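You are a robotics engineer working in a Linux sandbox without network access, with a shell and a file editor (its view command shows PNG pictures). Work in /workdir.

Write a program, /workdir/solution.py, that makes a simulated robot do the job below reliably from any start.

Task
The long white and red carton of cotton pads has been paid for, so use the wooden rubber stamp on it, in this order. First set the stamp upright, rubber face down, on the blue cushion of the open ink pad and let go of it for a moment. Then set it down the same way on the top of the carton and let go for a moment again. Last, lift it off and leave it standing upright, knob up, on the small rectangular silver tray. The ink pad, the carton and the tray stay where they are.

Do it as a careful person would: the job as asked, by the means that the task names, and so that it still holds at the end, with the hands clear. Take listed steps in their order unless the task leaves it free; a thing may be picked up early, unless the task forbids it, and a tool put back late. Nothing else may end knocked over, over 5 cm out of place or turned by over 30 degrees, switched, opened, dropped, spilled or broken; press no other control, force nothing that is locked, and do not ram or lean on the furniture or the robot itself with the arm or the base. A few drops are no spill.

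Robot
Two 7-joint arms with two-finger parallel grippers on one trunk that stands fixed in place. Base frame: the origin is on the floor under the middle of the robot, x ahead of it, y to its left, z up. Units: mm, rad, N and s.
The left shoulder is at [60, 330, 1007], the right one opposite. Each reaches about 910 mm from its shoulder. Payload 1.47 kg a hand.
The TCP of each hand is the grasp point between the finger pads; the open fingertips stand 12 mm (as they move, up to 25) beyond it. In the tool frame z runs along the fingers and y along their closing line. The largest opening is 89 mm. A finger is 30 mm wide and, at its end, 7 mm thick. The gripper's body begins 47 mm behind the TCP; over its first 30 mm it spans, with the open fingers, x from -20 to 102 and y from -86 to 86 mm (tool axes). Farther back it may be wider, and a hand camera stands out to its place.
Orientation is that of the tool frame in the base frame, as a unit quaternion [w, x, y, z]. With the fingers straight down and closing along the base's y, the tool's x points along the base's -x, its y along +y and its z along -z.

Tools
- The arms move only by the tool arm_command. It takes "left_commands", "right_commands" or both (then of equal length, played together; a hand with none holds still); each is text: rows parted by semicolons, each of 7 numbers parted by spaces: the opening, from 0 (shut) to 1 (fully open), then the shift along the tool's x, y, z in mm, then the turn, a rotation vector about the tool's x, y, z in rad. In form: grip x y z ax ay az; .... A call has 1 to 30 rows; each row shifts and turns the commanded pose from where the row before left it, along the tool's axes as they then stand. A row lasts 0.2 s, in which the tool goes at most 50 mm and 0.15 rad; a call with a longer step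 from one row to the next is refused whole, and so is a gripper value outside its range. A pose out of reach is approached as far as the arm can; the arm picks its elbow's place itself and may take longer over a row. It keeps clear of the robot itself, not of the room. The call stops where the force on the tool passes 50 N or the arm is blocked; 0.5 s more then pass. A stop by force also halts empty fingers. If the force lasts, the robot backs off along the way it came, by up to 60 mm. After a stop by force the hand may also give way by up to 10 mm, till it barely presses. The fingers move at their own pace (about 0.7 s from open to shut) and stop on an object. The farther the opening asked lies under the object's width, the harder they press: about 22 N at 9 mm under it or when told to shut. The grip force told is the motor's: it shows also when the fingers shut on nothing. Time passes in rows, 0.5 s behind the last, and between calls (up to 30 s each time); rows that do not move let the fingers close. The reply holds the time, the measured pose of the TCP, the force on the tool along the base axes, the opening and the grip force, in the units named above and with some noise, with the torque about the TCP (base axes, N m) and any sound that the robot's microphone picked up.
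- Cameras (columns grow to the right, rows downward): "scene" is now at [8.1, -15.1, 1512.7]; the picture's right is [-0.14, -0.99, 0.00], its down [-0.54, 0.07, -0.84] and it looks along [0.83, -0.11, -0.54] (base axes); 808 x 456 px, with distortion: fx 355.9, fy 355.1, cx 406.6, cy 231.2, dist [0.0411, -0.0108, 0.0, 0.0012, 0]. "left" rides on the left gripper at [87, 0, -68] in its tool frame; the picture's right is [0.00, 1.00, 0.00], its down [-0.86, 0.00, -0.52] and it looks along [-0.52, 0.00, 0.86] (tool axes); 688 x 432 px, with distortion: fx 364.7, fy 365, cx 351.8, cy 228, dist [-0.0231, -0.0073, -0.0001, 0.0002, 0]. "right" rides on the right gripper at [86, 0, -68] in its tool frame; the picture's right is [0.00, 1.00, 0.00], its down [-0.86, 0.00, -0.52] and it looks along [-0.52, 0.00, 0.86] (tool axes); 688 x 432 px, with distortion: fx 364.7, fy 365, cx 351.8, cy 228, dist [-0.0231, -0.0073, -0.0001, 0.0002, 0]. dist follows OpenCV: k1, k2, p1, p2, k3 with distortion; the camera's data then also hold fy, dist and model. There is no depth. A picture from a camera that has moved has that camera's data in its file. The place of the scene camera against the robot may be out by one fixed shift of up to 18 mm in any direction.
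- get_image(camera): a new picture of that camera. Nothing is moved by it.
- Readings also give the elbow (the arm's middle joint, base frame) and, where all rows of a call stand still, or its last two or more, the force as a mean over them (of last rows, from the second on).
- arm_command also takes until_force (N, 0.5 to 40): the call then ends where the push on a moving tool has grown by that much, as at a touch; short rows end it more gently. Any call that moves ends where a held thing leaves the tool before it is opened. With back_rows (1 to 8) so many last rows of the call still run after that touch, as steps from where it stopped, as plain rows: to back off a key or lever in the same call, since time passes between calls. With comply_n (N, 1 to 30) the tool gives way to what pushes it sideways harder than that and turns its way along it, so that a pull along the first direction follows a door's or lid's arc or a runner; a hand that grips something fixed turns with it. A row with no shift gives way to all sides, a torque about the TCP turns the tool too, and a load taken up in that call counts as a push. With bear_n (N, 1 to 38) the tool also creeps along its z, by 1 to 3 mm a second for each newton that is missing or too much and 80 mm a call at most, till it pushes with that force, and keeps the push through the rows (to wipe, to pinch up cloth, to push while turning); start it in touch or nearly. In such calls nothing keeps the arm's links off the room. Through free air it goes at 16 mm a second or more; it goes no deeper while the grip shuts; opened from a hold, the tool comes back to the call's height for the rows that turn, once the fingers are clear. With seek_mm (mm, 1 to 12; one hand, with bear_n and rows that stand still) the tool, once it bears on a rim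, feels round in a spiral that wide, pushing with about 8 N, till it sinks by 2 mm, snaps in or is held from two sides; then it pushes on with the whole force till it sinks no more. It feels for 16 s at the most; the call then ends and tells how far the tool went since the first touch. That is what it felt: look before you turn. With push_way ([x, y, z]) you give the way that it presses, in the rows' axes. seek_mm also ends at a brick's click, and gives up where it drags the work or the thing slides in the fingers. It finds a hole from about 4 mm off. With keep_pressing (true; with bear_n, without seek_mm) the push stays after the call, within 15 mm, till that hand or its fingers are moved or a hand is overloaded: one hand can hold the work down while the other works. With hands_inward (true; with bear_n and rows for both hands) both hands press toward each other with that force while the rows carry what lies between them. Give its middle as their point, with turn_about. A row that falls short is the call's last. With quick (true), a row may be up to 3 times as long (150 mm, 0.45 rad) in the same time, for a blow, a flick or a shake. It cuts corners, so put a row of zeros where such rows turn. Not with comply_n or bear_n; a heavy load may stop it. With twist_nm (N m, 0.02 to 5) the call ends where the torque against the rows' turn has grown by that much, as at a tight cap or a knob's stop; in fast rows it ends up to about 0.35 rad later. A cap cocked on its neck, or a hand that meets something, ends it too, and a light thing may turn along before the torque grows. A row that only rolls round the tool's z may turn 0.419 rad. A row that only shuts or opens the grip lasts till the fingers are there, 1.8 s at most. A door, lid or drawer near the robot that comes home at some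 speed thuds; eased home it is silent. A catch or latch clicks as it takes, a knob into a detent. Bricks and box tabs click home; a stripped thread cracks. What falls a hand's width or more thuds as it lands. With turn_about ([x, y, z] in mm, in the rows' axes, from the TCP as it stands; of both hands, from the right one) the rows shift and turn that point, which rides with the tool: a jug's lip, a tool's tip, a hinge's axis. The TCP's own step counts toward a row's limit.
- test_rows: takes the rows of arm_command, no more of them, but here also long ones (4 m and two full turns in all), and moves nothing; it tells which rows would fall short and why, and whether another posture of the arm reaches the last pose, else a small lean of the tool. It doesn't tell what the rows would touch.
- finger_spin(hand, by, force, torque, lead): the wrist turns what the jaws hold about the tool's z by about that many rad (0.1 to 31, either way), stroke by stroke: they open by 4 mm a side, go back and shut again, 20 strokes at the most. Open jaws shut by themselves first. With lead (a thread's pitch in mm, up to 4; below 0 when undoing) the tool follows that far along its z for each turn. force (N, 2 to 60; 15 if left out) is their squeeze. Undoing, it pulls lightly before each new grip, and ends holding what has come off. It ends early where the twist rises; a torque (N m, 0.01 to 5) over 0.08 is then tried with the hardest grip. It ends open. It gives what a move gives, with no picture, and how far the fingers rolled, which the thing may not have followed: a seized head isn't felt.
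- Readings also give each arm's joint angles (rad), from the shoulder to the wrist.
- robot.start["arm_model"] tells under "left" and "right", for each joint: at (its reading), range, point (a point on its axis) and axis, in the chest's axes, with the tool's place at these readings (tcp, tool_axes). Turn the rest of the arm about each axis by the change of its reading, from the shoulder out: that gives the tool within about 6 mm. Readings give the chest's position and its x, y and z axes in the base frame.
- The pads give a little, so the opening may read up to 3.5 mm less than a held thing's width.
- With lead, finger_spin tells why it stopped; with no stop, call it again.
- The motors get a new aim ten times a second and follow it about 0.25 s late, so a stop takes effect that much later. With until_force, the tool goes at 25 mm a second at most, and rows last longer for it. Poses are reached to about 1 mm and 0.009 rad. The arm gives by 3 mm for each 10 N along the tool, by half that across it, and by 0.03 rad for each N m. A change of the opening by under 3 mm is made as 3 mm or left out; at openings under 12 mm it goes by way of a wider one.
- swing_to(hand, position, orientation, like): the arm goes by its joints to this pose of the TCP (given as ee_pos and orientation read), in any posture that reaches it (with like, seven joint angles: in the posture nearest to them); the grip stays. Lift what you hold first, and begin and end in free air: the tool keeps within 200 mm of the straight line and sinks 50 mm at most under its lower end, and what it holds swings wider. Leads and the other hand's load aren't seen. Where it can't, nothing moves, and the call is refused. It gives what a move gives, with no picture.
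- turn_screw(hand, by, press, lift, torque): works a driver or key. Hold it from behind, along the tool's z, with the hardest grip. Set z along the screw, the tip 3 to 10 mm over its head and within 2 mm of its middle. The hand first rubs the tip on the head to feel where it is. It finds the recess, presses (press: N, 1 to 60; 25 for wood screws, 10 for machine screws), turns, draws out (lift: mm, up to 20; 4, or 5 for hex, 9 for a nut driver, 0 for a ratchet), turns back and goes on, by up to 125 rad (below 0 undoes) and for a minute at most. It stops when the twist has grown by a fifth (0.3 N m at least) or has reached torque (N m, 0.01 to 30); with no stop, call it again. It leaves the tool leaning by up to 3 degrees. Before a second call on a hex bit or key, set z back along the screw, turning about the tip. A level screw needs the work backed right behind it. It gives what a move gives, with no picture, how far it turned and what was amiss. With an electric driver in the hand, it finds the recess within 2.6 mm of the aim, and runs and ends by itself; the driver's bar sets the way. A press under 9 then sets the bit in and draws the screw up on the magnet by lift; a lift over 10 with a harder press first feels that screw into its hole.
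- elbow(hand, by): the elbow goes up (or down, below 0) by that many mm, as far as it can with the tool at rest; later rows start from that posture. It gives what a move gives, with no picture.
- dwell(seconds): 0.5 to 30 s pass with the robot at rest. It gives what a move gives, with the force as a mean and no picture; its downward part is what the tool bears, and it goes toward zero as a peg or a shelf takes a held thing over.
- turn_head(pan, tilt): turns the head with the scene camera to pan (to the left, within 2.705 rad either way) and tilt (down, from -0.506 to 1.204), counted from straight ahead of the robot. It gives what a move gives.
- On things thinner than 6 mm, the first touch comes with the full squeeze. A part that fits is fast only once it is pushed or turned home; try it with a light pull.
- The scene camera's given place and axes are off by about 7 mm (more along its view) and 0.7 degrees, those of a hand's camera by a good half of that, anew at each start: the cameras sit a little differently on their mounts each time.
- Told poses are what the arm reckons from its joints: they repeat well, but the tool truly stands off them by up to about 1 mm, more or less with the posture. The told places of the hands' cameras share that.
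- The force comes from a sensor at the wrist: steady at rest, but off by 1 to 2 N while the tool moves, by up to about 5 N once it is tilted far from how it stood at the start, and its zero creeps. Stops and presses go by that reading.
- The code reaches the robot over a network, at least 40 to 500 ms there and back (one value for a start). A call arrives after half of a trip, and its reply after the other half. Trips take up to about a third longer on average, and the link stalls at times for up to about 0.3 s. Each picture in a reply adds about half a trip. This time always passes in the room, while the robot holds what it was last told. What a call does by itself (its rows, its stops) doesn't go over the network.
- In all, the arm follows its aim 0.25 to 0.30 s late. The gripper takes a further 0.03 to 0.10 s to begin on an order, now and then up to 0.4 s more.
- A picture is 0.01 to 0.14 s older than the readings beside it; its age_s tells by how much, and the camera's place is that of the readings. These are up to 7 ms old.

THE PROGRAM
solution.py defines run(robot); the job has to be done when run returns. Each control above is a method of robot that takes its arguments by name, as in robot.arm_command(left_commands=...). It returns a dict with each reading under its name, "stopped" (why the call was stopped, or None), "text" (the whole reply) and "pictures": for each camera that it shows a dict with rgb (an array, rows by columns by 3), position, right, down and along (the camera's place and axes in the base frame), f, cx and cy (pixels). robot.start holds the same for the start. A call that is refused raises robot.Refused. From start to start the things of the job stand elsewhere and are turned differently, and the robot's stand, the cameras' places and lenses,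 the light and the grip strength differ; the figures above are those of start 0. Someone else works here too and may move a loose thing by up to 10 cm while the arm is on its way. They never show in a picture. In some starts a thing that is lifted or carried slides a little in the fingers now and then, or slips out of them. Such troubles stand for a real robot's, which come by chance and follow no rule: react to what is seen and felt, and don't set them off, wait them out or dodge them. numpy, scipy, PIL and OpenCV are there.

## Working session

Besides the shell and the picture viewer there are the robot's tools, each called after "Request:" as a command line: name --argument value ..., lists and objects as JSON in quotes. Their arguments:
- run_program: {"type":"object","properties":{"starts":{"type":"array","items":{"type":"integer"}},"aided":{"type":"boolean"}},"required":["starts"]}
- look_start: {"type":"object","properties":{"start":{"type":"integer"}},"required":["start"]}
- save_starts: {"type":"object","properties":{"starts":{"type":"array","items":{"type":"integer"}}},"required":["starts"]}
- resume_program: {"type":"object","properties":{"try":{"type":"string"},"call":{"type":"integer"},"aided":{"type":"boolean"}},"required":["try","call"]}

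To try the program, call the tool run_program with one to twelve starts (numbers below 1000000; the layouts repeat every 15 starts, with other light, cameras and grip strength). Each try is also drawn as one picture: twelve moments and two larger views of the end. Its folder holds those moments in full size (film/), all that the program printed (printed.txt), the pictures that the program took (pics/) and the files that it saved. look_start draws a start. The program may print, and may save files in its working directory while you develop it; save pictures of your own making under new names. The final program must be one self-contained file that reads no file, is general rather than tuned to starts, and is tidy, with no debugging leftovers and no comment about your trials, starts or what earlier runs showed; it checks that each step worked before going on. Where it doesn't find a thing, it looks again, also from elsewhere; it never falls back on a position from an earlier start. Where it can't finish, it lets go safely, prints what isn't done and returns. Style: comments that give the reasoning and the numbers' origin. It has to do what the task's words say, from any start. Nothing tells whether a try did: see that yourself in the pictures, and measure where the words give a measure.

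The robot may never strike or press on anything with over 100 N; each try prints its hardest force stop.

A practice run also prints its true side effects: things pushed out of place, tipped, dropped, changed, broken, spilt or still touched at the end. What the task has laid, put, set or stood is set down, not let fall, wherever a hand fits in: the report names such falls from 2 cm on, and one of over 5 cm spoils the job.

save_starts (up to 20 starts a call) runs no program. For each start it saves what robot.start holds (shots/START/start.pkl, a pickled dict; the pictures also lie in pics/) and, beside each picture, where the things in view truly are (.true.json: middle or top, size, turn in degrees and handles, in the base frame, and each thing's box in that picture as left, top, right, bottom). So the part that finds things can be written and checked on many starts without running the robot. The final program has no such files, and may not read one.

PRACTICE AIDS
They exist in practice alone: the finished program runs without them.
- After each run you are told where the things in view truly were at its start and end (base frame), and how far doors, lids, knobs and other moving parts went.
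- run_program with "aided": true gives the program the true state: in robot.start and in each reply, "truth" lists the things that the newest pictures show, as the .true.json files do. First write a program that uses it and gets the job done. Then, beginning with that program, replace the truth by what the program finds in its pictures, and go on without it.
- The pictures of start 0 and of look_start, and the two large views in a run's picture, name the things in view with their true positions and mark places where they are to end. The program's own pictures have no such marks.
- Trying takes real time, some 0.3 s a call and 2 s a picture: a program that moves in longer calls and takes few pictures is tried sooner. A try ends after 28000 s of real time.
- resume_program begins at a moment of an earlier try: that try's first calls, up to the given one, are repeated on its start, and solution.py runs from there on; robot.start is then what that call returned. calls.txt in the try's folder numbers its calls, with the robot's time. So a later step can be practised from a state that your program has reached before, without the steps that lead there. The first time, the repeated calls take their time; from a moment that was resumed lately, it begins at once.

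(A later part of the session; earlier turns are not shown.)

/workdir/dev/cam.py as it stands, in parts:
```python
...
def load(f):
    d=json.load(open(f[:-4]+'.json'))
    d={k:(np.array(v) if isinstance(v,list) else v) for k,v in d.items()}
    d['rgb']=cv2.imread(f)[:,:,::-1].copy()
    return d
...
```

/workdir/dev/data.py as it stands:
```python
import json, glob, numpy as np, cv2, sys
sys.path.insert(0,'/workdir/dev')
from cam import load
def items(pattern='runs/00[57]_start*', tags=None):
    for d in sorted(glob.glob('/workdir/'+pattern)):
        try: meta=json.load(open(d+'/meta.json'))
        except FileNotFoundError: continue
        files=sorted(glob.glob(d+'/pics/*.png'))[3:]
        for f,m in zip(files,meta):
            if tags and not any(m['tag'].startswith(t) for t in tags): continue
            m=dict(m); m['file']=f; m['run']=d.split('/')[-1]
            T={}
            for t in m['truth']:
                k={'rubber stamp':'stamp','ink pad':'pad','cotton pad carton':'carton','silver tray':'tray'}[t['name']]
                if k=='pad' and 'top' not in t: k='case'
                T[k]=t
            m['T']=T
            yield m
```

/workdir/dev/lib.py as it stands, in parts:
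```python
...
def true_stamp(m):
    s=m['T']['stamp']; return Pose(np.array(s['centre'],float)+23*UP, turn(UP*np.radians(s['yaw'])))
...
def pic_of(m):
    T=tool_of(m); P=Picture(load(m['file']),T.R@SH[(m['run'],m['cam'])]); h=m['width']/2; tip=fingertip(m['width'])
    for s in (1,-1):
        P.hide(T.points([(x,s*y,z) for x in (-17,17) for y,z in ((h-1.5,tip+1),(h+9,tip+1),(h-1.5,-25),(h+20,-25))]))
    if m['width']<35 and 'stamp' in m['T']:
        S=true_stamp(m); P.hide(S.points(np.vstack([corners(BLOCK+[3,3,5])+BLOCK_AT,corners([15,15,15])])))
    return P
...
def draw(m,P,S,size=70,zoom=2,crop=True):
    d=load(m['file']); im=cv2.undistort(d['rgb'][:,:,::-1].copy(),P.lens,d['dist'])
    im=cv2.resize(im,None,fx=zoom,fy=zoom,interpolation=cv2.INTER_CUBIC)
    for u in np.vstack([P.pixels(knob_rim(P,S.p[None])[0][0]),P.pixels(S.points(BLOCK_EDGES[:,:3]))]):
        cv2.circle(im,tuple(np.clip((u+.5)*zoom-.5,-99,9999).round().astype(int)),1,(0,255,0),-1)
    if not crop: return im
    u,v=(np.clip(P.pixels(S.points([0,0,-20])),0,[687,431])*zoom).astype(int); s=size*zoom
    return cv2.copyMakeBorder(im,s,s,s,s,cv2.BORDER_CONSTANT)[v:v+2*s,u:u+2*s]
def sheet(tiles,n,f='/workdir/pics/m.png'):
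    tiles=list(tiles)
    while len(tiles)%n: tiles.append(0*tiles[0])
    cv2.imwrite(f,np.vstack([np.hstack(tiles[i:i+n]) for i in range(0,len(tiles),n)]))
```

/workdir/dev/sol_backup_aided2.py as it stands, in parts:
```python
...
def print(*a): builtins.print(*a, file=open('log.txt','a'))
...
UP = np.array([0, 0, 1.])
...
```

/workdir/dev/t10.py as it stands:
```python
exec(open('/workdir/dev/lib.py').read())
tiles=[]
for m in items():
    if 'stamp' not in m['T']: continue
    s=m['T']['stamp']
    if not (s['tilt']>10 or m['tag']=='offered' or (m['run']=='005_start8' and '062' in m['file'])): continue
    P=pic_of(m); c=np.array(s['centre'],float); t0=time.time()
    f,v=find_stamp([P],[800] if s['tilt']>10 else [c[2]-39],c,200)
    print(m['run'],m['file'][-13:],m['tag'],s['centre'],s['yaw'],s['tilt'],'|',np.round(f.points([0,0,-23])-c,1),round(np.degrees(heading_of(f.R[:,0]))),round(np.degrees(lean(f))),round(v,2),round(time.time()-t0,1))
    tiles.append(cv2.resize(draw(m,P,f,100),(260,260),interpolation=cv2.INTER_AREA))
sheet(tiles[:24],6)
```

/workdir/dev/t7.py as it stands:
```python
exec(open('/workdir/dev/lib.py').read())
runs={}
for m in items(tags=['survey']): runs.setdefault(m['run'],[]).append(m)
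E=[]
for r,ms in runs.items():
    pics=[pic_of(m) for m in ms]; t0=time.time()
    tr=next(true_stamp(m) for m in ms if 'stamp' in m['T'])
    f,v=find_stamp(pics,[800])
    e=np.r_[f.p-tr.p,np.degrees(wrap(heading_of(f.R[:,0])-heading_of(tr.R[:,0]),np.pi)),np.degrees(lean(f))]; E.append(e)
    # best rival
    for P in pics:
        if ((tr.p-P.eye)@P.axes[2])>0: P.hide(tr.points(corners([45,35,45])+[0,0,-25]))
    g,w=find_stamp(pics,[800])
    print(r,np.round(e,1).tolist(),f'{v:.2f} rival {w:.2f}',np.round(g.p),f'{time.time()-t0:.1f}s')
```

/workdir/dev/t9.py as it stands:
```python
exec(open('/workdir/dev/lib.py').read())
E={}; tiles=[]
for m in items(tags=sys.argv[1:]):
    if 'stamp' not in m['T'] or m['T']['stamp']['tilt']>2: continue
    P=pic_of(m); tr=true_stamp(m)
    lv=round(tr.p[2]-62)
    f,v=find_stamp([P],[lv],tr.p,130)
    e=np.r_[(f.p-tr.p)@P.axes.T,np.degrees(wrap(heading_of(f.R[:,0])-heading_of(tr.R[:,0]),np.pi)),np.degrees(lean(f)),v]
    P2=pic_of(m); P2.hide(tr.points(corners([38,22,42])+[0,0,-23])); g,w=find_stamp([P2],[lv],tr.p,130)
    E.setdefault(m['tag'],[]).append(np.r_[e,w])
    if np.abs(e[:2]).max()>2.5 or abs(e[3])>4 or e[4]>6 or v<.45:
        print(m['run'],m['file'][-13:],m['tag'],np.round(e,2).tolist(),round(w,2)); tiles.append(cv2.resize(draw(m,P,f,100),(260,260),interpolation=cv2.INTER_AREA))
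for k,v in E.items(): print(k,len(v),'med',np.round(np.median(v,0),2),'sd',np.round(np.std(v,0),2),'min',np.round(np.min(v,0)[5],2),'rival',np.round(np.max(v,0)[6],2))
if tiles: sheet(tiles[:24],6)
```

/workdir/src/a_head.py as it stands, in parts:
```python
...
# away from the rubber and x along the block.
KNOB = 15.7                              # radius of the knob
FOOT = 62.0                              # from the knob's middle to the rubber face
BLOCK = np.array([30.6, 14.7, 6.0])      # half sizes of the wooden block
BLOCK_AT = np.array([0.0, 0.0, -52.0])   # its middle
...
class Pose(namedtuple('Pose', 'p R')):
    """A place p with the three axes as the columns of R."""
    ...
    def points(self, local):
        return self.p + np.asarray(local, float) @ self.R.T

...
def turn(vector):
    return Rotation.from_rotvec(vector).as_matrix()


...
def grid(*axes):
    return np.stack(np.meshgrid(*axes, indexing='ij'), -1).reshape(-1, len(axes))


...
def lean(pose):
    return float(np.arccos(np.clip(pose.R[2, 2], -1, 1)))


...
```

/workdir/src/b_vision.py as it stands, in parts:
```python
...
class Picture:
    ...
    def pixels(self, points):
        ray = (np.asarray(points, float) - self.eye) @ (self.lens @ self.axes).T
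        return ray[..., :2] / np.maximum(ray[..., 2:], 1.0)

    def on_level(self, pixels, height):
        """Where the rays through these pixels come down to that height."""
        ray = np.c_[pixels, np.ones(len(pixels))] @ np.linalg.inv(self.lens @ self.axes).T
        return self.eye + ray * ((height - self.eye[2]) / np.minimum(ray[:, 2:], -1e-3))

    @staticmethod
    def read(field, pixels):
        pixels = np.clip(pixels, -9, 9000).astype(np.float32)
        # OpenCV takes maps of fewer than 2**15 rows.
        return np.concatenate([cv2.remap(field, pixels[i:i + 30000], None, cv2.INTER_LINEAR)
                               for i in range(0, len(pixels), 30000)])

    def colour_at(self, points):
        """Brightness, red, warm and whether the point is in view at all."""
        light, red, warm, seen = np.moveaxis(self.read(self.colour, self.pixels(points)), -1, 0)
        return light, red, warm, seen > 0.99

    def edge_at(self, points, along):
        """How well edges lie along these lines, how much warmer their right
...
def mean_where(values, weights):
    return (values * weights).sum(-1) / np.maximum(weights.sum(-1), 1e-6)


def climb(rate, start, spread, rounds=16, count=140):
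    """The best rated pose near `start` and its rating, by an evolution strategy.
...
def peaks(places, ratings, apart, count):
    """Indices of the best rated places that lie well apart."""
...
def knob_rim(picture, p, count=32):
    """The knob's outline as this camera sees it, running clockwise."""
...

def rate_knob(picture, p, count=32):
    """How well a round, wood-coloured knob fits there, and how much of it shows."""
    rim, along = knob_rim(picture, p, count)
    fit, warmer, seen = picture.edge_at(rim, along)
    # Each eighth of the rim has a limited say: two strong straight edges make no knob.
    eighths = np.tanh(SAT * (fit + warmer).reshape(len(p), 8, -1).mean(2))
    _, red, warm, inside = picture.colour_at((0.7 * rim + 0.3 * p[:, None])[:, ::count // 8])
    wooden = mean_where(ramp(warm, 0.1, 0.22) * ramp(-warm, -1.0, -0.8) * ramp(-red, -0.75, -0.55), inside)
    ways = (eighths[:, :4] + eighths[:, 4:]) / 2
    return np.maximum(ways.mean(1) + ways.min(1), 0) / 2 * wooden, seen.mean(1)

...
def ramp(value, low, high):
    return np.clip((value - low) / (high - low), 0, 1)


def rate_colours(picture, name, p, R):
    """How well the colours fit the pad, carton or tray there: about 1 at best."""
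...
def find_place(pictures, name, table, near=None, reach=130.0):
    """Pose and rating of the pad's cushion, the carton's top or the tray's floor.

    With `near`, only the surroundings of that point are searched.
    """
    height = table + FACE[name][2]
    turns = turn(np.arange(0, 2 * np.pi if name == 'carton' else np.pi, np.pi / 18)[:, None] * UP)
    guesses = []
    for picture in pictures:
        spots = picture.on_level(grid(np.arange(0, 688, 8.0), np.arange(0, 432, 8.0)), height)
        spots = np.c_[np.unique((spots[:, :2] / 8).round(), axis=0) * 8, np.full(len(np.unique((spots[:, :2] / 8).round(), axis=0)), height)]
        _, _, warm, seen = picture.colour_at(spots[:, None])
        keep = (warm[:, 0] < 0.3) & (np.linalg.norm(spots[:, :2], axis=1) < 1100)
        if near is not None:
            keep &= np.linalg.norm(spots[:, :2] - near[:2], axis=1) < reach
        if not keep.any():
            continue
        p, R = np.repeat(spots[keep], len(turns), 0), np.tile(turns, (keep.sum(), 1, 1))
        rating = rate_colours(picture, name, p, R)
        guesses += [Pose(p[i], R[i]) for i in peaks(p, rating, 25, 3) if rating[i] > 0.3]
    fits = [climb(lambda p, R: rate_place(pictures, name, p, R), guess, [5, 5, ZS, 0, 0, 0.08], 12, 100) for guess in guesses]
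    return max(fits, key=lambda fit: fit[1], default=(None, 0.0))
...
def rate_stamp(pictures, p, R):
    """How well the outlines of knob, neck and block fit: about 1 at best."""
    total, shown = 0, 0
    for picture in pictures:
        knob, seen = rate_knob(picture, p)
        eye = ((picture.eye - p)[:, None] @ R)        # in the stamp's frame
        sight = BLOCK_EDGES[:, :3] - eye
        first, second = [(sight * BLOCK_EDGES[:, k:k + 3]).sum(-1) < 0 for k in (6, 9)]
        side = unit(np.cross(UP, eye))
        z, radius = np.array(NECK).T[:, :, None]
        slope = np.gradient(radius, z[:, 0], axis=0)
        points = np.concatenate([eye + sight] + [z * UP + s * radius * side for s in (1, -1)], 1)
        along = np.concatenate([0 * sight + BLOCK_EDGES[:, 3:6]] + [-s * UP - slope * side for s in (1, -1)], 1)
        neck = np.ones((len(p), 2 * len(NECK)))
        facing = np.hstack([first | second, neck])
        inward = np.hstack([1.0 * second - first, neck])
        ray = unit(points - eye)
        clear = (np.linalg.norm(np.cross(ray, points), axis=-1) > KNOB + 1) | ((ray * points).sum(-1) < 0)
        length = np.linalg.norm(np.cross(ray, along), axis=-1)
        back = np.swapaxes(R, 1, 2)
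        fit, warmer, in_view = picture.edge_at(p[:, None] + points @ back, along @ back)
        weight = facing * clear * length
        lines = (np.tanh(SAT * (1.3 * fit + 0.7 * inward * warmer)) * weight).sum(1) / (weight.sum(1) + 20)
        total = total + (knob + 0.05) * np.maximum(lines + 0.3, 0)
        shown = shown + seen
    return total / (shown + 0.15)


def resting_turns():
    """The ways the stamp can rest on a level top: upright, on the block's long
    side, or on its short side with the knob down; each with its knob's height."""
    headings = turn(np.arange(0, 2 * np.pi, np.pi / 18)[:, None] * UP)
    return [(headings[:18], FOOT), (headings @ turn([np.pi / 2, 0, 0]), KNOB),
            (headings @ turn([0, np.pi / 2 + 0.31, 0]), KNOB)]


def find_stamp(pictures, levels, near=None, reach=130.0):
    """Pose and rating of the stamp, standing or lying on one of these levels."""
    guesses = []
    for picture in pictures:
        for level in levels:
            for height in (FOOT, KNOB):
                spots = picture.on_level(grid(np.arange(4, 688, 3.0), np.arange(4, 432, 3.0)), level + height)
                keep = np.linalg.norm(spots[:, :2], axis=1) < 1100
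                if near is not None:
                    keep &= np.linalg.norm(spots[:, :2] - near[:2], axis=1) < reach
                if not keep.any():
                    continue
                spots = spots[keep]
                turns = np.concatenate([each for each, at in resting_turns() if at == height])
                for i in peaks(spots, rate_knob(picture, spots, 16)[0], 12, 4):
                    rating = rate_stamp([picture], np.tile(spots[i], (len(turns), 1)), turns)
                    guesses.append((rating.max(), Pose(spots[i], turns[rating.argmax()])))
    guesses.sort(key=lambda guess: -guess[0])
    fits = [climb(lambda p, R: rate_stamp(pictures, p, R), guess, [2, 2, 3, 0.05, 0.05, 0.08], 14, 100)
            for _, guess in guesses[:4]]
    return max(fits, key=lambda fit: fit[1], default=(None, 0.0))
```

View /workdir/pics/m.png

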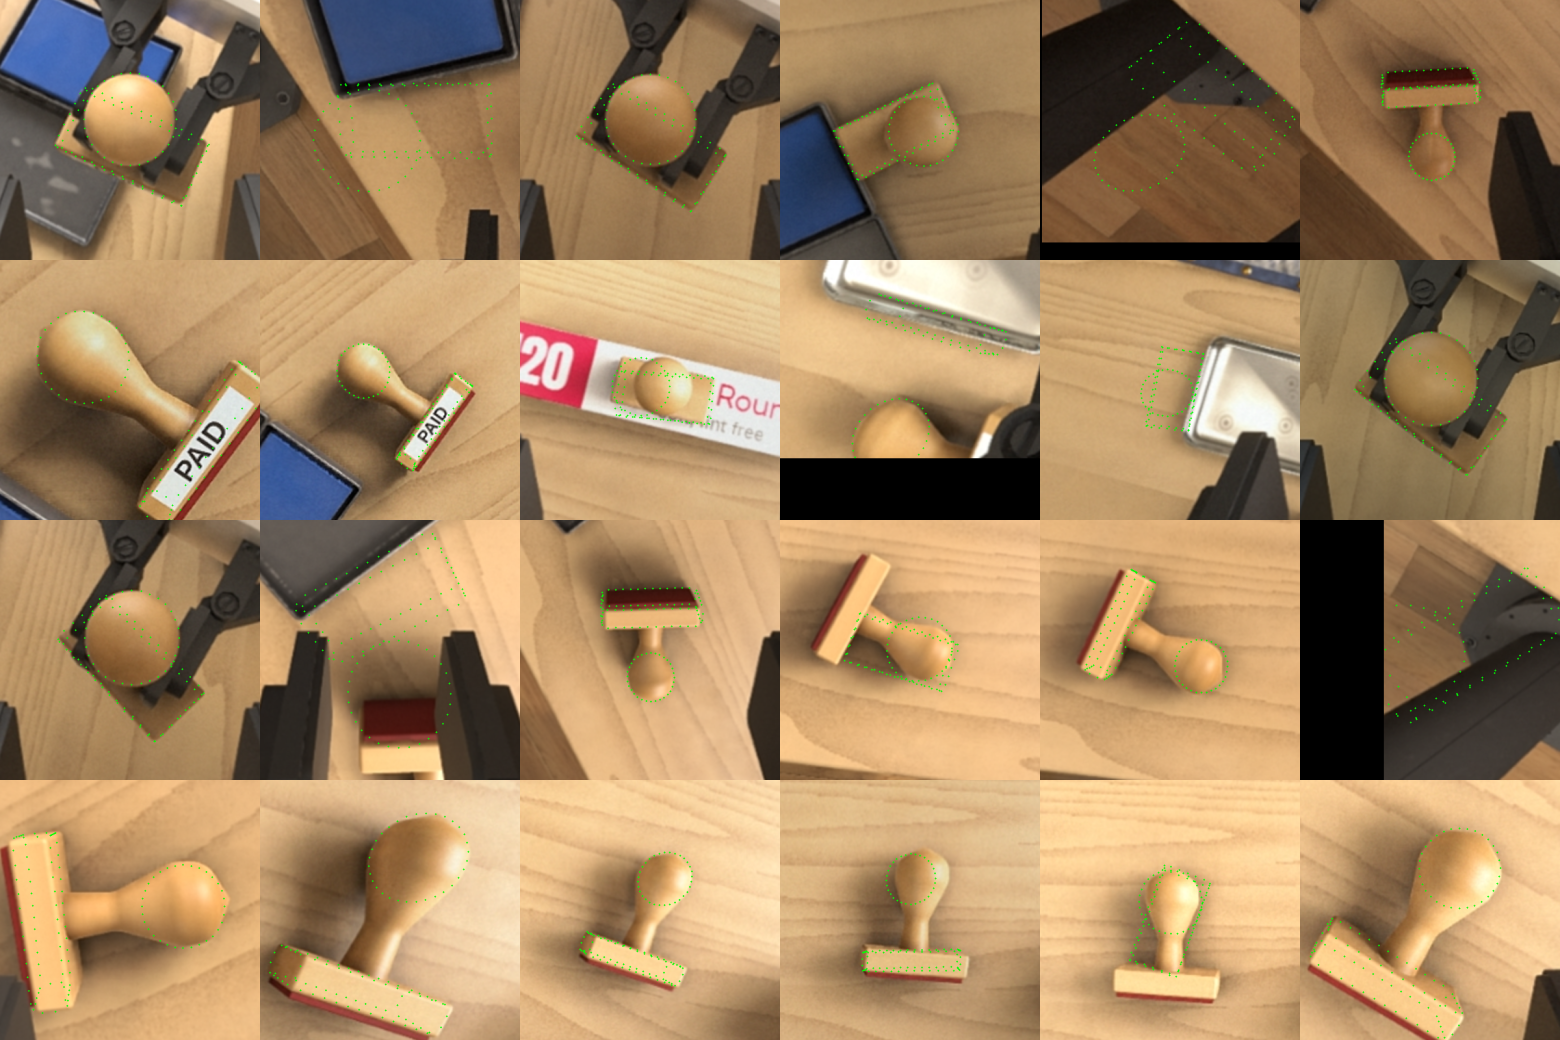

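```bash
cd /workdir; cat > dev/t11.py <<'EOF'
exec(open('/workdir/dev/lib.py').read())
tiles=[]
for run,keys in (('007_start20',['031','034','036','039']),('007_start21',['030','032','035','037'])):
    ms=[m for m in items('runs/'+run) if m['file'][-13:-10] in keys]; pics=[pic_of(m) for m in ms]
    s=ms[0]['T']['stamp']; c=np.array(s['centre'],float)
    f,v=find_stamp(pics,[800],c,80); print(np.round(f.points([0,0,-23])-c,1),np.degrees(lean(f)),v)
    for m,P in list(zip(ms,pics))[2:]:
        # fronto-parallel view of the plane through the axis
        d=load(m['file']); im=cv2.undistort(d['rgb'][:,:,::-1].copy(),P.lens,d['dist'])
        zs,xs=np.meshgrid(np.arange(25,-75,-.2),np.arange(-40,40,.2),indexing='ij')
        uv=P.pixels(f.points(np.stack([xs,0*xs,zs],-1))).astype(np.float32)
        t=cv2.remap(im,uv,None,cv2.INTER_CUBIC)
        def dot(x,z,c=(0,255,0)): cv2.circle(t,(int((x+40)*5),int((25-z)*5)),1,c,-1)
        for a in np.arange(0,6.3,.15): dot(KNOB*np.cos(a),KNOB*np.sin(a))
        for z,r in NECK: dot(r,z,(255,0,0)); dot(-r,z,(255,0,0))
        for u in P.pixels(f.points(BLOCK_EDGES[:,:3])):
            k=np.linalg.norm(uv-u,axis=-1).argmin(); cv2.circle(t,(int(k%400),int(k//400)),1,(0,255,0),-1)
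        tiles.append(t)
sheet(tiles,4)
EOF
python dev/t11.py
```

```text
[ 2.   1.3 -0.2] 91.20051225807954 0.48624142926508845
[-0.2  0.2  0.6] 92.9985960225247 0.4069734380993981
```

View /workdir/pics/m.png

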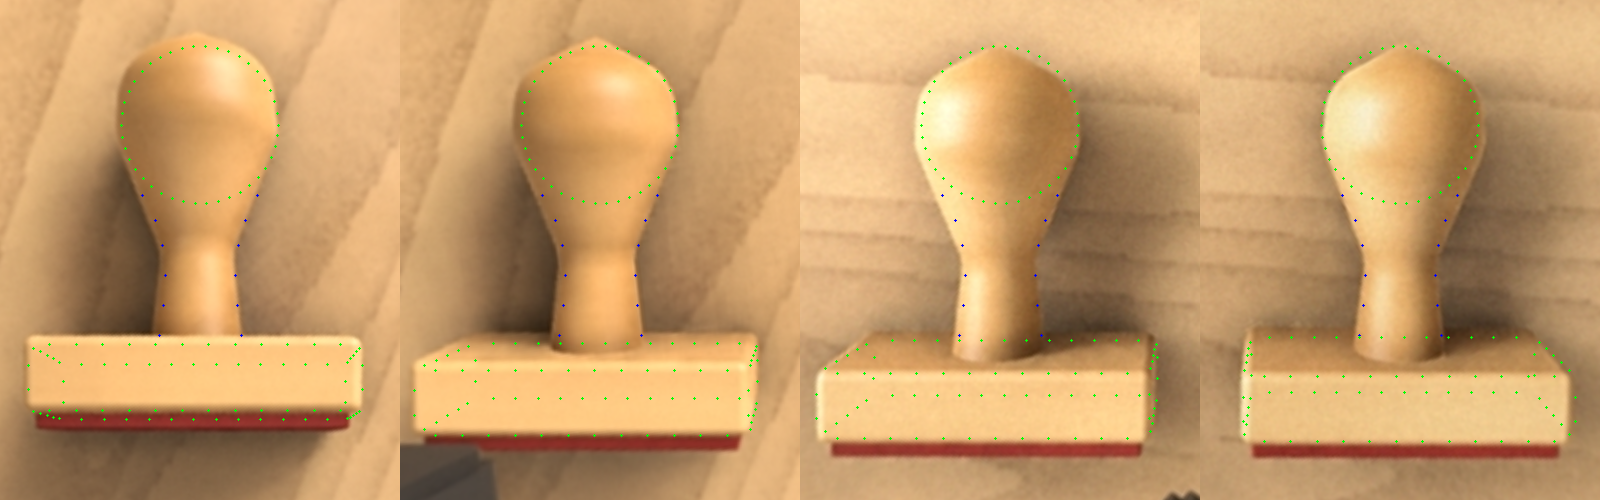

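```bash
cd /workdir; python - <<'EOF'
s=open('src/a_head.py').read()
s=s.replace("[30.6, 14.7, 6.0]","[30.6, 14.7, 7.0]").replace("KNOB = 15.7 ","KNOB = 15.9 ")
a=s.index("NECK = "); b=s.index("\n",a)
s=s[:a]+"NECK = [(-41, 8.5), (-35, 8.0), (-29, 7.6), (-23, 8.1), (-18, 10.0), (-14, 11.5), (-10, 13.1)]  # z, radius"+s[b:]
open('src/a_head.py','w').write(s)
s=open('src/b_vision.py').read()
old=s[s.index("def rate_knob"):s.index("SAT=1.0")]
new='''def rate_knob(picture, p, axis, count=32):
    """How well a round, wood-coloured knob fits there, and how much of it shows."""
    rim, along = knob_rim(picture, p, count)
    fit, warmer, seen = picture.edge_at(rim, along)
    # Where the knob runs into the neck it has no edge; the far side stands in.
    necked = ((rim - p[:, None]) * axis[:, None]).sum(-1) < -0.4 * KNOB
    fit = np.where(necked, np.roll(fit + warmer, count // 2, 1), fit + warmer)
    # Each direction has a limited say: two strong straight edges make no knob.
    eighths = np.tanh(fit.reshape(len(p), 8, -1).mean(2))
    ways = (eighths[:, :4] + eighths[:, 4:]) / 2
    _, red, warm, inside = picture.colour_at((0.8 * rim + 0.2 * p[:, None])[:, ::count // 8])
    wooden = mean_where(ramp(warm, 0.05, 0.2) * ramp(-warm, -1.0, -0.8) * ramp(-red, -0.75, -0.55), inside)
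    return np.maximum(ways.mean(1) + ways.min(1), 0) / 2 * wooden, seen.mean(1)

'''
s=s.replace(old,new).replace("rate_knob(picture, p)\n","rate_knob(picture, p, R[:, :, 2])\n").replace("rate_knob(picture, spots, 16)","rate_knob(picture, spots, 0 * spots, 16)")
old=s[s.index("        lines = (np.tanh"):s.index("        shown = shown + seen")]
new='''        lines = (np.tanh(1.3 * fit + SG * inward * warmer) * weight).sum(1) / (0.5 * weight.sum(1) + 35)
        total = total + (knob + KO) * np.maximum(lines + LO, 0)
'''
s=s.replace(old,new).replace("SAT=1.0","SG,KO,LO=0.5,0.1,0.1")
open('src/b_vision.py','w').write(s)
EOF
python dev/t10.py | cut -c1-130 | grep -v "see \|offered"; python dev/t7.py
```

```text
005_start4 /057_left.png set pad [681.0, 249.0, 844.0] -73.0 13 | [-0.6  0.8 -4.6] 107 16 0.71 0.5
005_start5 028_right.png lost [617.0, -278.0, 816.0] -38.0 89 | [1.6 1.1 1.7] -39 90 0.71 0.4
005_start7 /028_left.png lost [685.0, 170.0, 816.0] -70.0 89 | [-2.1  0.5 -1.3] 110 90 0.63 0.4
005_start8 062_right.png high [645.0, -588.0, 901.0] 92.0 0 | [ -4.9   5.3 -15.2] 104 116 0.46 0.4
005_start8 075_right.png lost [567.0, 131.0, 816.0] -4.0 89 | [  4.2 -55.5  16.6] 165 7 0.14 0.3
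007_start20 028_right.png lost [630.0, -259.0, 816.0] -21.0 89 | [1.3 3.1 2.5] -20 90 0.68 0.4
007_start20 031_right.png fallen [630.0, -259.0, 816.0] -21.0 89 | [ 2.  -0.4 -8.1] -21 86 0.87 0.4
007_start20 034_right.png fallen [630.0, -259.0, 816.0] -21.0 89 | [2.1 2.4 0.5] -21 99 0.85 0.4
007_start20 036_right.png fallen [630.0, -259.0, 816.0] -21.0 89 | [ 0.6 -0.2 -4. ] -20 87 0.89 0.6
007_start20 039_right.png fallen [630.0, -259.0, 816.0] -21.0 89 | [1.8 1.1 1.5] -23 100 0.81 0.6
007_start21 028_right.png lost [680.0, -312.0, 816.0] 87.0 89 | [-0.9 -0.4 -2.1] 86 93 0.71 0.4
007_start21 030_right.png fallen [680.0, -312.0, 816.0] 87.0 89 | [-0.5  0.2  0.2] 87 93 0.74 0.4
007_start21 032_right.png fallen [680.0, -312.0, 816.0] 87.0 89 | [-1.2  0.   6.4] 87 98 0.67 0.4
007_start21 035_right.png fallen [680.0, -312.0, 816.0] 87.0 89 | [-0.5 -0.4  0.6] 86 91 0.71 0.6
007_start21 037_right.png fallen [680.0, -312.0, 816.0] 87.0 89 | [-0.4 -0.4  0.7] 88 90 0.66 0.6
005_start0 [0.9, -3.6, 2.1, 1.2, 0.5] 0.42 rival 0.28 [577. 571. 862.] 4.3s
005_start1 [-1.7, 0.1, -1.7, -0.4, 1.4] 0.59 rival 0.23 [901. 237. 823.] 4.3s
005_start2 [1.0, 1.7, 7.2, -0.4, 2.9] 0.38 rival 0.40 [ 488. -774.  861.] 4.4s
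005_start3 [-0.3, -0.8, -2.4, -1.4, 2.7] 0.54 rival 0.27 [437. 241. 819.] 4.2s
005_start4 [1.1, -0.8, 4.8, -0.8, 1.2] 0.72 rival 0.24 [645. 188. 826.] 4.2s
005_start5 [0.1, -1.1, -6.1, 0.1, 1.8] 0.58 rival 0.35 [ 531. -784.  862.] 4.4s
005_start7 [-2.6, 3.6, -5.9, -0.3, 2.1] 0.32 rival 0.25 [ 866. -536.  812.] 4.3s
005_start8 [-1.1, -3.7, 0.9, -0.8, 3.8] 0.54 rival 0.32 [ 821. -555.  820.] 4.1s
007_start10 [-1.0, 1.8, -0.2, 2.2, 3.3] 0.62 rival 0.32 [360. 174. 817.] 4.1s
007_start11 [-1.8, -2.0, -1.7, -0.2, 4.5] 0.69 rival 0.23 [384. 263. 820.] 4.2s
007_start12 [-0.4, -2.3, 3.2, -0.6, 1.8] 0.58 rival 0.39 [ 487. -780.  867.] 4.2s
007_start13 [-0.6, -0.1, -1.1, 1.6, 1.4] 0.55 rival 0.20 [589. 149. 823.] 4.2s
007_start14 [-0.3, 0.9, -0.8, 0.3, 2.0] 0.55 rival 0.30 [434. 249. 812.] 4.2s
007_start20 [1.8, 1.1, -3.2, 0.8, 2.5] 0.56 rival 0.26 [ 516. -810.  817.] 4.3s
007_start21 [-0.4, 0.5, 3.6, 0.9, 0.8] 0.51 rival 0.25 [454. 333. 860.] 4.2s
007_start22 [-1.1, 0.2, 0.4, 1.2, 1.9] 0.40 rival 0.25 [ 532. -668.  807.] 4.3s
007_start23 [-0.4, -4.6, -1.7, -0.9, 4.2] 0.54 rival 0.27 [895. 593. 813.] 4.2s
007_start9 [-0.8, 2.6, -7.7, -0.4, 4.6] 0.60 rival 0.33 [437. 251. 835.] 4.2s
```

```bash
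cd /workdir; python - <<'EOF'
s=open('src/b_vision.py').read()
s=s.replace("total = total + (knob + KO) * np.maximum(lines + LO, 0)","total = total + seen * (knob + KO) * np.maximum(lines + LO, 0)")
open('src/b_vision.py','w').write(s)
EOF
cat > dev/t12.py <<'EOF'
exec(open('/workdir/dev/lib.py').read())
m=[m for m in items('runs/005_start8') if '062' in m['file']][0]
P=pic_of(m); tr=true_stamp(m)
f,v=climb(lambda p,R: rate_stamp([P],p,R),tr,[1,1,2,.02,.02,.03]); print(f.p-tr.p,v)
rim,al=knob_rim(P,f.p[None]); a,b,c=P.edge_at(rim,al); print(np.round(a,1),np.round(b,1),np.round(P.colour_at(.8*rim+.2*f.p)[2],2))
spots=P.on_level(grid(np.arange(4,688,3.),np.arange(4,432,3.)),924); r=rate_knob(P,spots,0*spots,16)[0]
for i in peaks(spots,r,12,5): print(np.round(spots[i]-tr.p),r[i])
t=draw(m,P,f,80,3); u,v=P.pixels(f.points([0,0,-20])).astype(int)
w=np.clip(P.colour[v-80:v+80,u-80:u+80,2]*500,0,255).astype(np.uint8)
sheet([t,cv2.resize(np.dstack([w]*3),t.shape[:2])],2)
EOF
python dev/t12.py
```

```text
[ 0.2915271   0.09670954 -6.98443181] 0.45784274018322285
[[ 1.1  1.   0.9  0.6  0.4  0.1  0.7  1.   1.3  1.5  1.5  1.4  1.3  1.2
   1.   1.   0.9  0.9  0.9  1.   0.6  1.1  1.4  1.3  0.9  1.   0.9  0.8
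   1.1  0.9 -0.3  0.9]] [[-1.1 -1.1 -0.9 -0.7 -0.3  0.5  1.1  1.3  1.4  1.4  1.4  1.4  1.2  1.1
   0.9  0.7  0.6  0.7  0.7  0.7  0.9  1.3  1.2  1.   0.7  0.5  0.3  0.7
   0.9  1.   0.3 -1. ]] [[0.14 0.14 0.18 0.25 0.32 0.37 0.43 0.48 0.51 0.52 0.52 0.52 0.51 0.5
  0.5  0.49 0.47 0.47 0.45 0.45 0.43 0.42 0.41 0.41 0.39 0.37 0.34 0.32
  0.29 0.25 0.21 0.17]]
[-1. -1.  0.] 0.5579472879728272
[-5. 13.  0.] 0.5258668572454253
[-12. 114.   0.] 0.45922905409454207
[120.  64.   0.] 0.39995320920151234
[ -4. -13.   0.] 0.38645681324812775
```

View /workdir/pics/m.png

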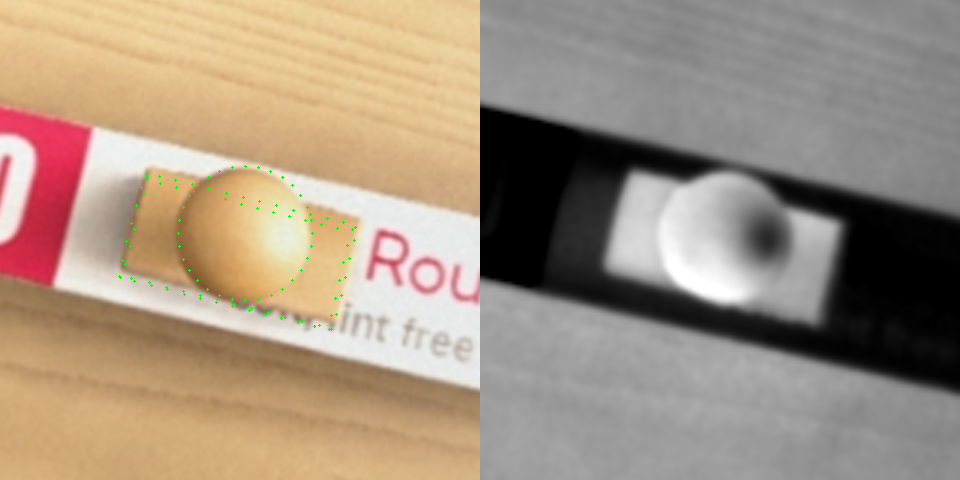

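```bash
cd /workdir; python - <<'EOF'
s=open('src/b_vision.py').read()
s=s.replace("    fit = np.where(necked, np.roll(fit + warmer, count // 2, 1), fit + warmer)","    fit = fit + np.maximum(warmer, -0.1)\n    fit = np.where(necked, np.roll(fit, count // 2, 1), fit)")
s=s.replace("SG * inward * warmer","SG * np.maximum(inward * warmer, -0.1)")
open('src/b_vision.py','w').write(s)
EOF
(python dev/t7.py > /tmp/o7 &  python dev/t9.py high look set; wait; cat /tmp/o7 | cut -d']' -f2-; python dev/t10.py | cut -c1-130 | grep -v "see " | cut -d'|' -f2)
```

```text
005_start1 016_right.png look [1.95, 1.14, 1.9, -8.28, 5.98, 0.56] 0.34
005_start1 034_right.png set pad [-0.28, 0.86, 1.17, 5.72, 5.76, 0.66] 0.16
005_start3 013_right.png high [0.41, -1.13, 11.41, 6.55, 3.8, 0.55] 0.19
005_start3 015_right.png look [-0.11, -0.69, 0.6, -8.31, 4.23, 0.52] 0.19
007_start10 041_right.png look [-1.08, 2.6, 6.99, -0.17, 5.83, 0.65] 0.23
007_start10 061_right.png set carton [-0.29, 0.63, 5.31, 6.87, 6.25, 0.54] 0.15
007_start13 066_right.png look [0.4, 1.36, 3.48, 6.91, 5.28, 0.61] 0.17
007_start14 038_right.png high [0.29, 3.31, -9.72, 0.02, 1.35, 0.72] 0.16
007_start14 066_right.png look [-0.89, -1.45, 7.0, -0.42, 9.4, 0.52] 0.16
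007_start22 /064_left.png set carton [1.85, 1.76, 3.67, -6.53, 7.19, 0.59] 0.12
007_start22 /067_left.png high [1.54, 0.56, 2.7, -8.07, 6.64, 0.59] 0.25
high 43 med [ 0.29  0.14  3.63 -0.21  1.88  0.63  0.19] sd [0.93 1.13 4.39 1.75 1.53 0.07 0.05] min 0.47 rival 0.33
look 43 med [ 0.11  0.17  1.91 -0.2   1.69  0.62  0.2 ] sd [0.65 0.89 2.45 2.16 1.78 0.08 0.06] min 0.5 rival 0.36
set pad 12 med [ 0.09 -0.03  1.97 -1.04  2.07  0.72  0.22] sd [0.66 0.87 1.63 2.14 1.31 0.03 0.05] min 0.66 rival 0.31
set carton 12 med [0.67 0.63 4.38 0.18 1.65 0.65 0.17] sd [0.54 0.78 2.17 2.8  2.06 0.05 0.05] min 0.54 rival 0.26
set tray 11 med [-0.07 -0.42  2.66 -0.38  2.12  0.67  0.19] sd [0.85 1.2  1.95 0.46 1.23 0.08 0.05] min 0.47 rival 0.27
 0.53 rival 0.25 [577. 570. 863.] 4.4s
 0.58 rival 0.21 [910. 240. 807.] 4.1s
 0.35 rival 0.36 [ 489. -771.  865.] 4.1s
 0.53 rival 0.33 [935. 277. 826.] 4.0s
 0.70 rival 0.24 [645. 185. 827.] 4.1s
 0.58 rival 0.32 [ 531. -782.  864.] 4.2s
 0.38 rival 0.22 [876. 284. 822.] 4.3s
 0.53 rival 0.34 [934. 323. 824.] 4.7s
 0.62 rival 0.29 [361. 175. 819.] 4.4s
 0.66 rival 0.21 [384. 263. 820.] 4.6s
 0.58 rival 0.36 [ 488. -779.  869.] 5.9s
 0.61 rival 0.20 [588. 148. 821.] 5.1s
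 0.61 rival 0.26 [819. 348. 819.] 4.3s
 0.61 rival 0.24 [ 516. -810.  816.] 5.5s
 0.56 rival 0.20 [438. 343. 815.] 4.3s
 0.39 rival 0.20 [ 871. -535.  818.] 4.7s
 0.53 rival 0.30 [946. 328. 812.] 4.6s
 0.59 rival 0.31 [437. 251. 836.] 4.2s
 [ 0.3 -0.1  6.1] 164 1 0.62 0.6
 [ 0.9 -1.4 -0.9] 157 1 0.55 0.8
 [-0.7  0.9 -5. ] 107 16 0.71 0.6
 [2.1 1.4 2.7] -38 90 0.7 0.4
 [ 7.1 19.4 11.9] -71 95 0.33 0.5
 [-0.7  1.1 -8. ] 92 4 0.61 0.5
 [94.  87.5 26.9] 9 22 0.16 0.3
 [-0.3 -0.1  0.5] 153 2 0.62 0.6
 [-1.2 -0.9 -1. ] 144 1 0.57 0.5
 [1.1 2.7 1.8] -20 90 0.69 0.4
 [ 1.9 -0.6 -8.4] -21 86 0.88 0.5
 [2.1 2.3 0.6] -22 99 0.86 0.4
 [ 0.5 -0.2 -4. ] -20 88 0.89 0.6
 [1.9 1.1 1.5] -23 100 0.82 0.6
 [-0.9  0.6 -0.8] 86 93 0.75 0.4
 [-0.5  0.2  0. ] 87 93 0.78 0.4
 [-2.   0.6  2.6] 87 98 0.77 0.5
 [-0.7 -0.2  0.1] 87 91 0.75 0.6
 [-0.7 -0.1 -0.8] 89 91 0.71 0.6
```

```bash
cd /workdir; python - <<'EOF'
s=open('src/b_vision.py').read()
old=s[s.index("def resting_turns"):]
new='''HEADINGS = turn(np.arange(0, 2 * np.pi, np.pi / 36)[:, None] * UP)
# The ways the stamp rests on a level top, each as its knob's height and its
# turns. It lies on the block's long side, or on the short side with the knob down.
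STANDING = FOOT, HEADINGS[:36]
LYING = KNOB, np.concatenate([HEADINGS @ turn([np.pi / 2, 0, 0]), HEADINGS @ turn([0, np.pi / 2 + 0.31, 0])])


def fit_stamp(pictures, guess, spread=(2, 2, 3, 0.05, 0.05, 0.05)):
    """The best fit near a guess. A second, narrow climb makes sure of the top."""
    def rate(p, R):
        return rate_stamp(pictures, p, R)

    return climb(rate, climb(rate, guess, spread, 12)[0], 0.5 * np.array(spread), 10)


def find_stamp(pictures, levels, near=None, reach=130.0, ways=(STANDING, LYING)):
    """Pose and rating of the stamp, resting on one of these levels."""
    guesses = []
    for picture in pictures:
        for level in levels:
            for height, turns in ways:
                spots = picture.spots(level + height, 3.0, near, reach)
                if not len(spots):
                    continue
                for i in peaks(spots, rate_knob(picture, spots, 0 * spots, 16)[0], 8, 5):
                    rating = rate_stamp([picture], np.tile(spots[i], (len(turns), 1)), turns)
                    guesses.append((rating.max(), Pose(spots[i], turns[rating.argmax()])))
    guesses.sort(key=lambda guess: -guess[0])
    fits = [climb(lambda p, R: rate_stamp(pictures, p, R), guess, [2.5, 2.5, 2, 0, 0, 0.08], 8, 100)
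            for _, guess in guesses[:8]]
    fits.sort(key=lambda fit: -fit[1])
    return max((fit_stamp(pictures, pose) for pose, _ in fits[:2]), key=lambda fit: fit[1], default=(None, 0.0))
'''
s=s.replace(old,new)
s=s.replace('''    @staticmethod
    def read(''','''    def spots(self, height, pitch, near, reach):
        """Points on that level, `pitch` pixels apart, that are in view and within
        an arm's length; with `near`, only those within `reach` of it."""
        rows, columns = self.colour.shape[:2]
        points = self.on_level(grid(np.arange(2, columns, pitch), np.arange(2, rows, pitch)), height)
        keep = np.hypot(points[:, 0] - 60, np.abs(points[:, 1]) - 330) < 950
        if near is not None:
            keep &= np.linalg.norm((points - near)[:, :2], axis=1) < reach
        return points[keep]

    @staticmethod
    def read(''')
old=s[s.index("        spots = picture.on_level(grid(np.arange(0, 688, 8.0)"):s.index("        rating = rate_colours(picture, name, p, R)\n        guesses")]
new='''        spots = picture.spots(height, 6.0, near, reach)
        spots = spots[np.unique((spots / 8).round(), axis=0, return_index=True)[1]]
        if len(spots):      # bare wood need not be tried
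            spots = spots[picture.colour_at(spots[:, None])[2][:, 0] < 0.3]
        if not len(spots):
            continue
        p, R = np.repeat(spots, len(turns), 0), np.tile(turns, (len(spots), 1, 1))
'''
s=s.replace(old,new)
open('src/b_vision.py','w').write(s)
EOF
sed -i 's/find_stamp(pics,\[800\])/find_stamp(pics,[800],ways=[STANDING])/' dev/t7.py
(python dev/t7.py > /tmp/o7 &  python dev/t9.py high look set; wait; cat /tmp/o7 ; python dev/t10.py | cut -c1-130 | grep -v "see " | cut -d'|' -f2)
```

```text
005_start1 016_right.png look [1.91, 1.51, 4.95, -8.51, 7.43, 0.59] 0.24
005_start1 034_right.png set pad [2.66, 0.87, 6.31, -8.06, 6.66, 0.69] 0.19
005_start3 015_right.png look [1.4, -0.22, 4.07, -9.67, 6.56, 0.53] 0.2
005_start4 016_right.png look [-0.28, -0.04, 3.43, 2.85, 7.45, 0.55] 0.17
007_start10 041_right.png look [-1.11, 2.56, 7.19, -0.09, 5.82, 0.65] 0.17
007_start13 066_right.png look [0.39, 1.35, 3.6, 7.1, 5.24, 0.61] 0.13
007_start14 038_right.png high [0.24, 3.19, -8.49, 0.19, 1.33, 0.72] 0.19
007_start14 063_right.png high [0.12, -2.69, 11.6, 0.14, 6.41, 0.51] 0.19
007_start14 066_right.png look [-0.91, -1.58, 8.01, -0.14, 2.83, 0.44] 0.16
007_start22 /070_left.png look [0.95, 0.43, 1.45, -1.28, 9.94, 0.58] 0.16
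high 43 med [ 0.27  0.1   3.87 -0.1   1.98  0.63  0.2 ] sd [0.96 1.24 4.56 0.77 1.5  0.07 0.05] min 0.47 rival 0.32
look 43 med [ 0.32  0.2   2.52 -0.29  1.68  0.61  0.21] sd [0.73 0.88 2.68 2.37 2.16 0.07 0.05] min 0.44 rival 0.3
set pad 12 med [ 0.22 -0.31  1.9  -1.11  2.07  0.72  0.22] sd [0.82 0.8  3.97 2.33 1.57 0.03 0.05] min 0.67 rival 0.33
set carton 12 med [0.66 0.6  4.66 0.27 1.59 0.65 0.18] sd [0.65 0.82 2.08 0.68 1.22 0.05 0.04] min 0.55 rival 0.26
set tray 11 med [-0.05 -0.4   3.43 -0.29  2.2   0.67  0.19] sd [0.88 1.32 2.18 0.47 1.21 0.07 0.05] min 0.54 rival 0.29
005_start0 [-0.2, -3.2, 2.6, 1.4, 2.2] 0.53 rival 0.26 [577. 565. 869.] 5.9s
005_start1 [-1.6, -0.2, -1.3, -0.5, 1.5] 0.58 rival 0.25 [891. 234. 855.] 5.7s
005_start2 [-50.5, -785.9, 11.5, -50.1, 14.7] 0.38 rival 0.37 [ 490. -767.  870.] 6.5s
005_start3 [-0.3, -0.8, -2.5, -1.5, 3.5] 0.53 rival 0.21 [443. 332. 866.] 7.1s
005_start4 [1.1, -0.6, 4.1, -1.0, 1.3] 0.70 rival 0.22 [574. 558. 863.] 6.3s
005_start5 [0.1, -1.1, -6.5, 0.1, 1.8] 0.58 rival 0.23 [ 501. -772.  877.] 5.6s
005_start7 [-2.5, -1.7, -4.4, -0.4, 1.8] 0.38 rival 0.27 [884. 276. 861.] 5.4s
005_start8 [-0.6, -0.5, 3.9, -0.9, 0.1] 0.53 rival 0.35 [897. 296. 888.] 5.0s
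007_start10 [-1.1, 0.6, 1.7, -1.0, 2.3] 0.62 rival 0.21 [457. 333. 866.] 5.0s
007_start11 [-1.8, -2.0, -1.5, -0.1, 4.5] 0.66 rival 0.17 [387. 186. 877.] 4.9s
007_start12 [-0.4, -2.3, 3.1, -0.9, 2.0] 0.57 rival 0.37 [ 489. -773.  876.] 4.9s
007_start13 [-1.0, 0.4, -1.2, 1.7, 0.5] 0.60 rival 0.24 [873. 270. 854.] 4.9s
007_start14 [0.2, 0.4, -0.5, -1.3, 0.9] 0.61 rival 0.19 [456. 251. 875.] 5.5s
007_start20 [2.9, 1.4, 2.4, 0.3, 1.0] 0.61 rival 0.24 [ 522. -763.  868.] 5.0s
007_start21 [-0.7, 1.5, 4.0, 0.8, 0.6] 0.56 rival 0.25 [876. 231. 854.] 4.9s
007_start22 [-1.6, 1.8, 2.5, 0.7, 2.0] 0.40 rival 0.26 [ 537. -634.  866.] 5.3s
007_start23 [0.6, -1.4, 1.2, -0.4, 0.6] 0.53 rival 0.23 [ 806. -775.  864.] 5.3s
007_start9 [-0.8, 2.6, -7.6, -0.5, 4.7] 0.59 rival 0.24 [381. 268. 857.] 5.3s
 [ 0.2 -0.1  5.9] 164 0 0.62 0.8
 [ 1.  -1.4 -0.8] 157 1 0.55 0.8
 [-0.6  0.8 -4.7] 107 16 0.71 0.7
 [1.8 1.6 2.8] -39 90 0.71 0.6
 [-2.3  0.5  0.8] 110 93 0.71 0.7
 [-0.7  1.1 -8.7] 92 4 0.61 0.7
 [ 92.8 120.1  -2. ] -92 67 0.16 0.6
 [-0.3 -0.1  0.6] 153 2 0.62 0.8
 [-1.6 -1.1 -3. ] 143 2 0.6 0.8
 [1.2 2.7 1.9] -20 90 0.69 0.7
 [ 1.9 -0.6 -8.5] -21 86 0.88 0.7
 [2.3 2.2 2.9] -22 104 0.87 0.8
 [ 0.5 -0.2 -4.1] -20 88 0.89 1.0
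 [1.8 1.2 1.4] -23 100 0.82 1.2
 [-0.6 -1.6 -6.3] 86 90 0.74 0.7
 [-0.5  0.2  0.1] 87 93 0.78 0.8
 [-2.   0.6  2.6] 87 98 0.77 0.9
 [-0.7 -0.3  0.2] 87 92 0.75 1.0
 [-0.7  0.1 -1.1] 89 91 0.71 1.0
```

```bash
cd /workdir; cat > dev/t12.py <<'EOF'
exec(open('/workdir/dev/lib.py').read())
tiles=[]
for run,key in (('005_start1','016'),('005_start1','034'),('007_start13','066'),('007_start22','070'),('007_start14','066')):
    m=[m for m in items('runs/'+run) if key+'_' in m['file']][0]
    P=pic_of(m); tr=true_stamp(m)
    f,v=find_stamp([P],[tr.p[2]-62],tr.p); g,w=fit_stamp([P],tr,(1,1,2,0,0,.02)); print(round(v,2),round(w,2),np.round(g.p-tr.p,1))
    tiles+=[draw(m,P,f,85,2),draw(m,P,g,85,2)]
sheet(tiles[::2]+tiles[1::2],5)
EOF
python dev/t12.py
```

```text
0.59 0.48 [-1.  -0.6 -0.3]
0.7 0.51 [ 0.  -1.5  3. ]
0.61 0.49 [-1.8  0.3 -2.9]
0.58 0.47 [-0.9 -0.4 -2.7]
0.52 0.42 [ 1.5  0.2 -7.7]
```

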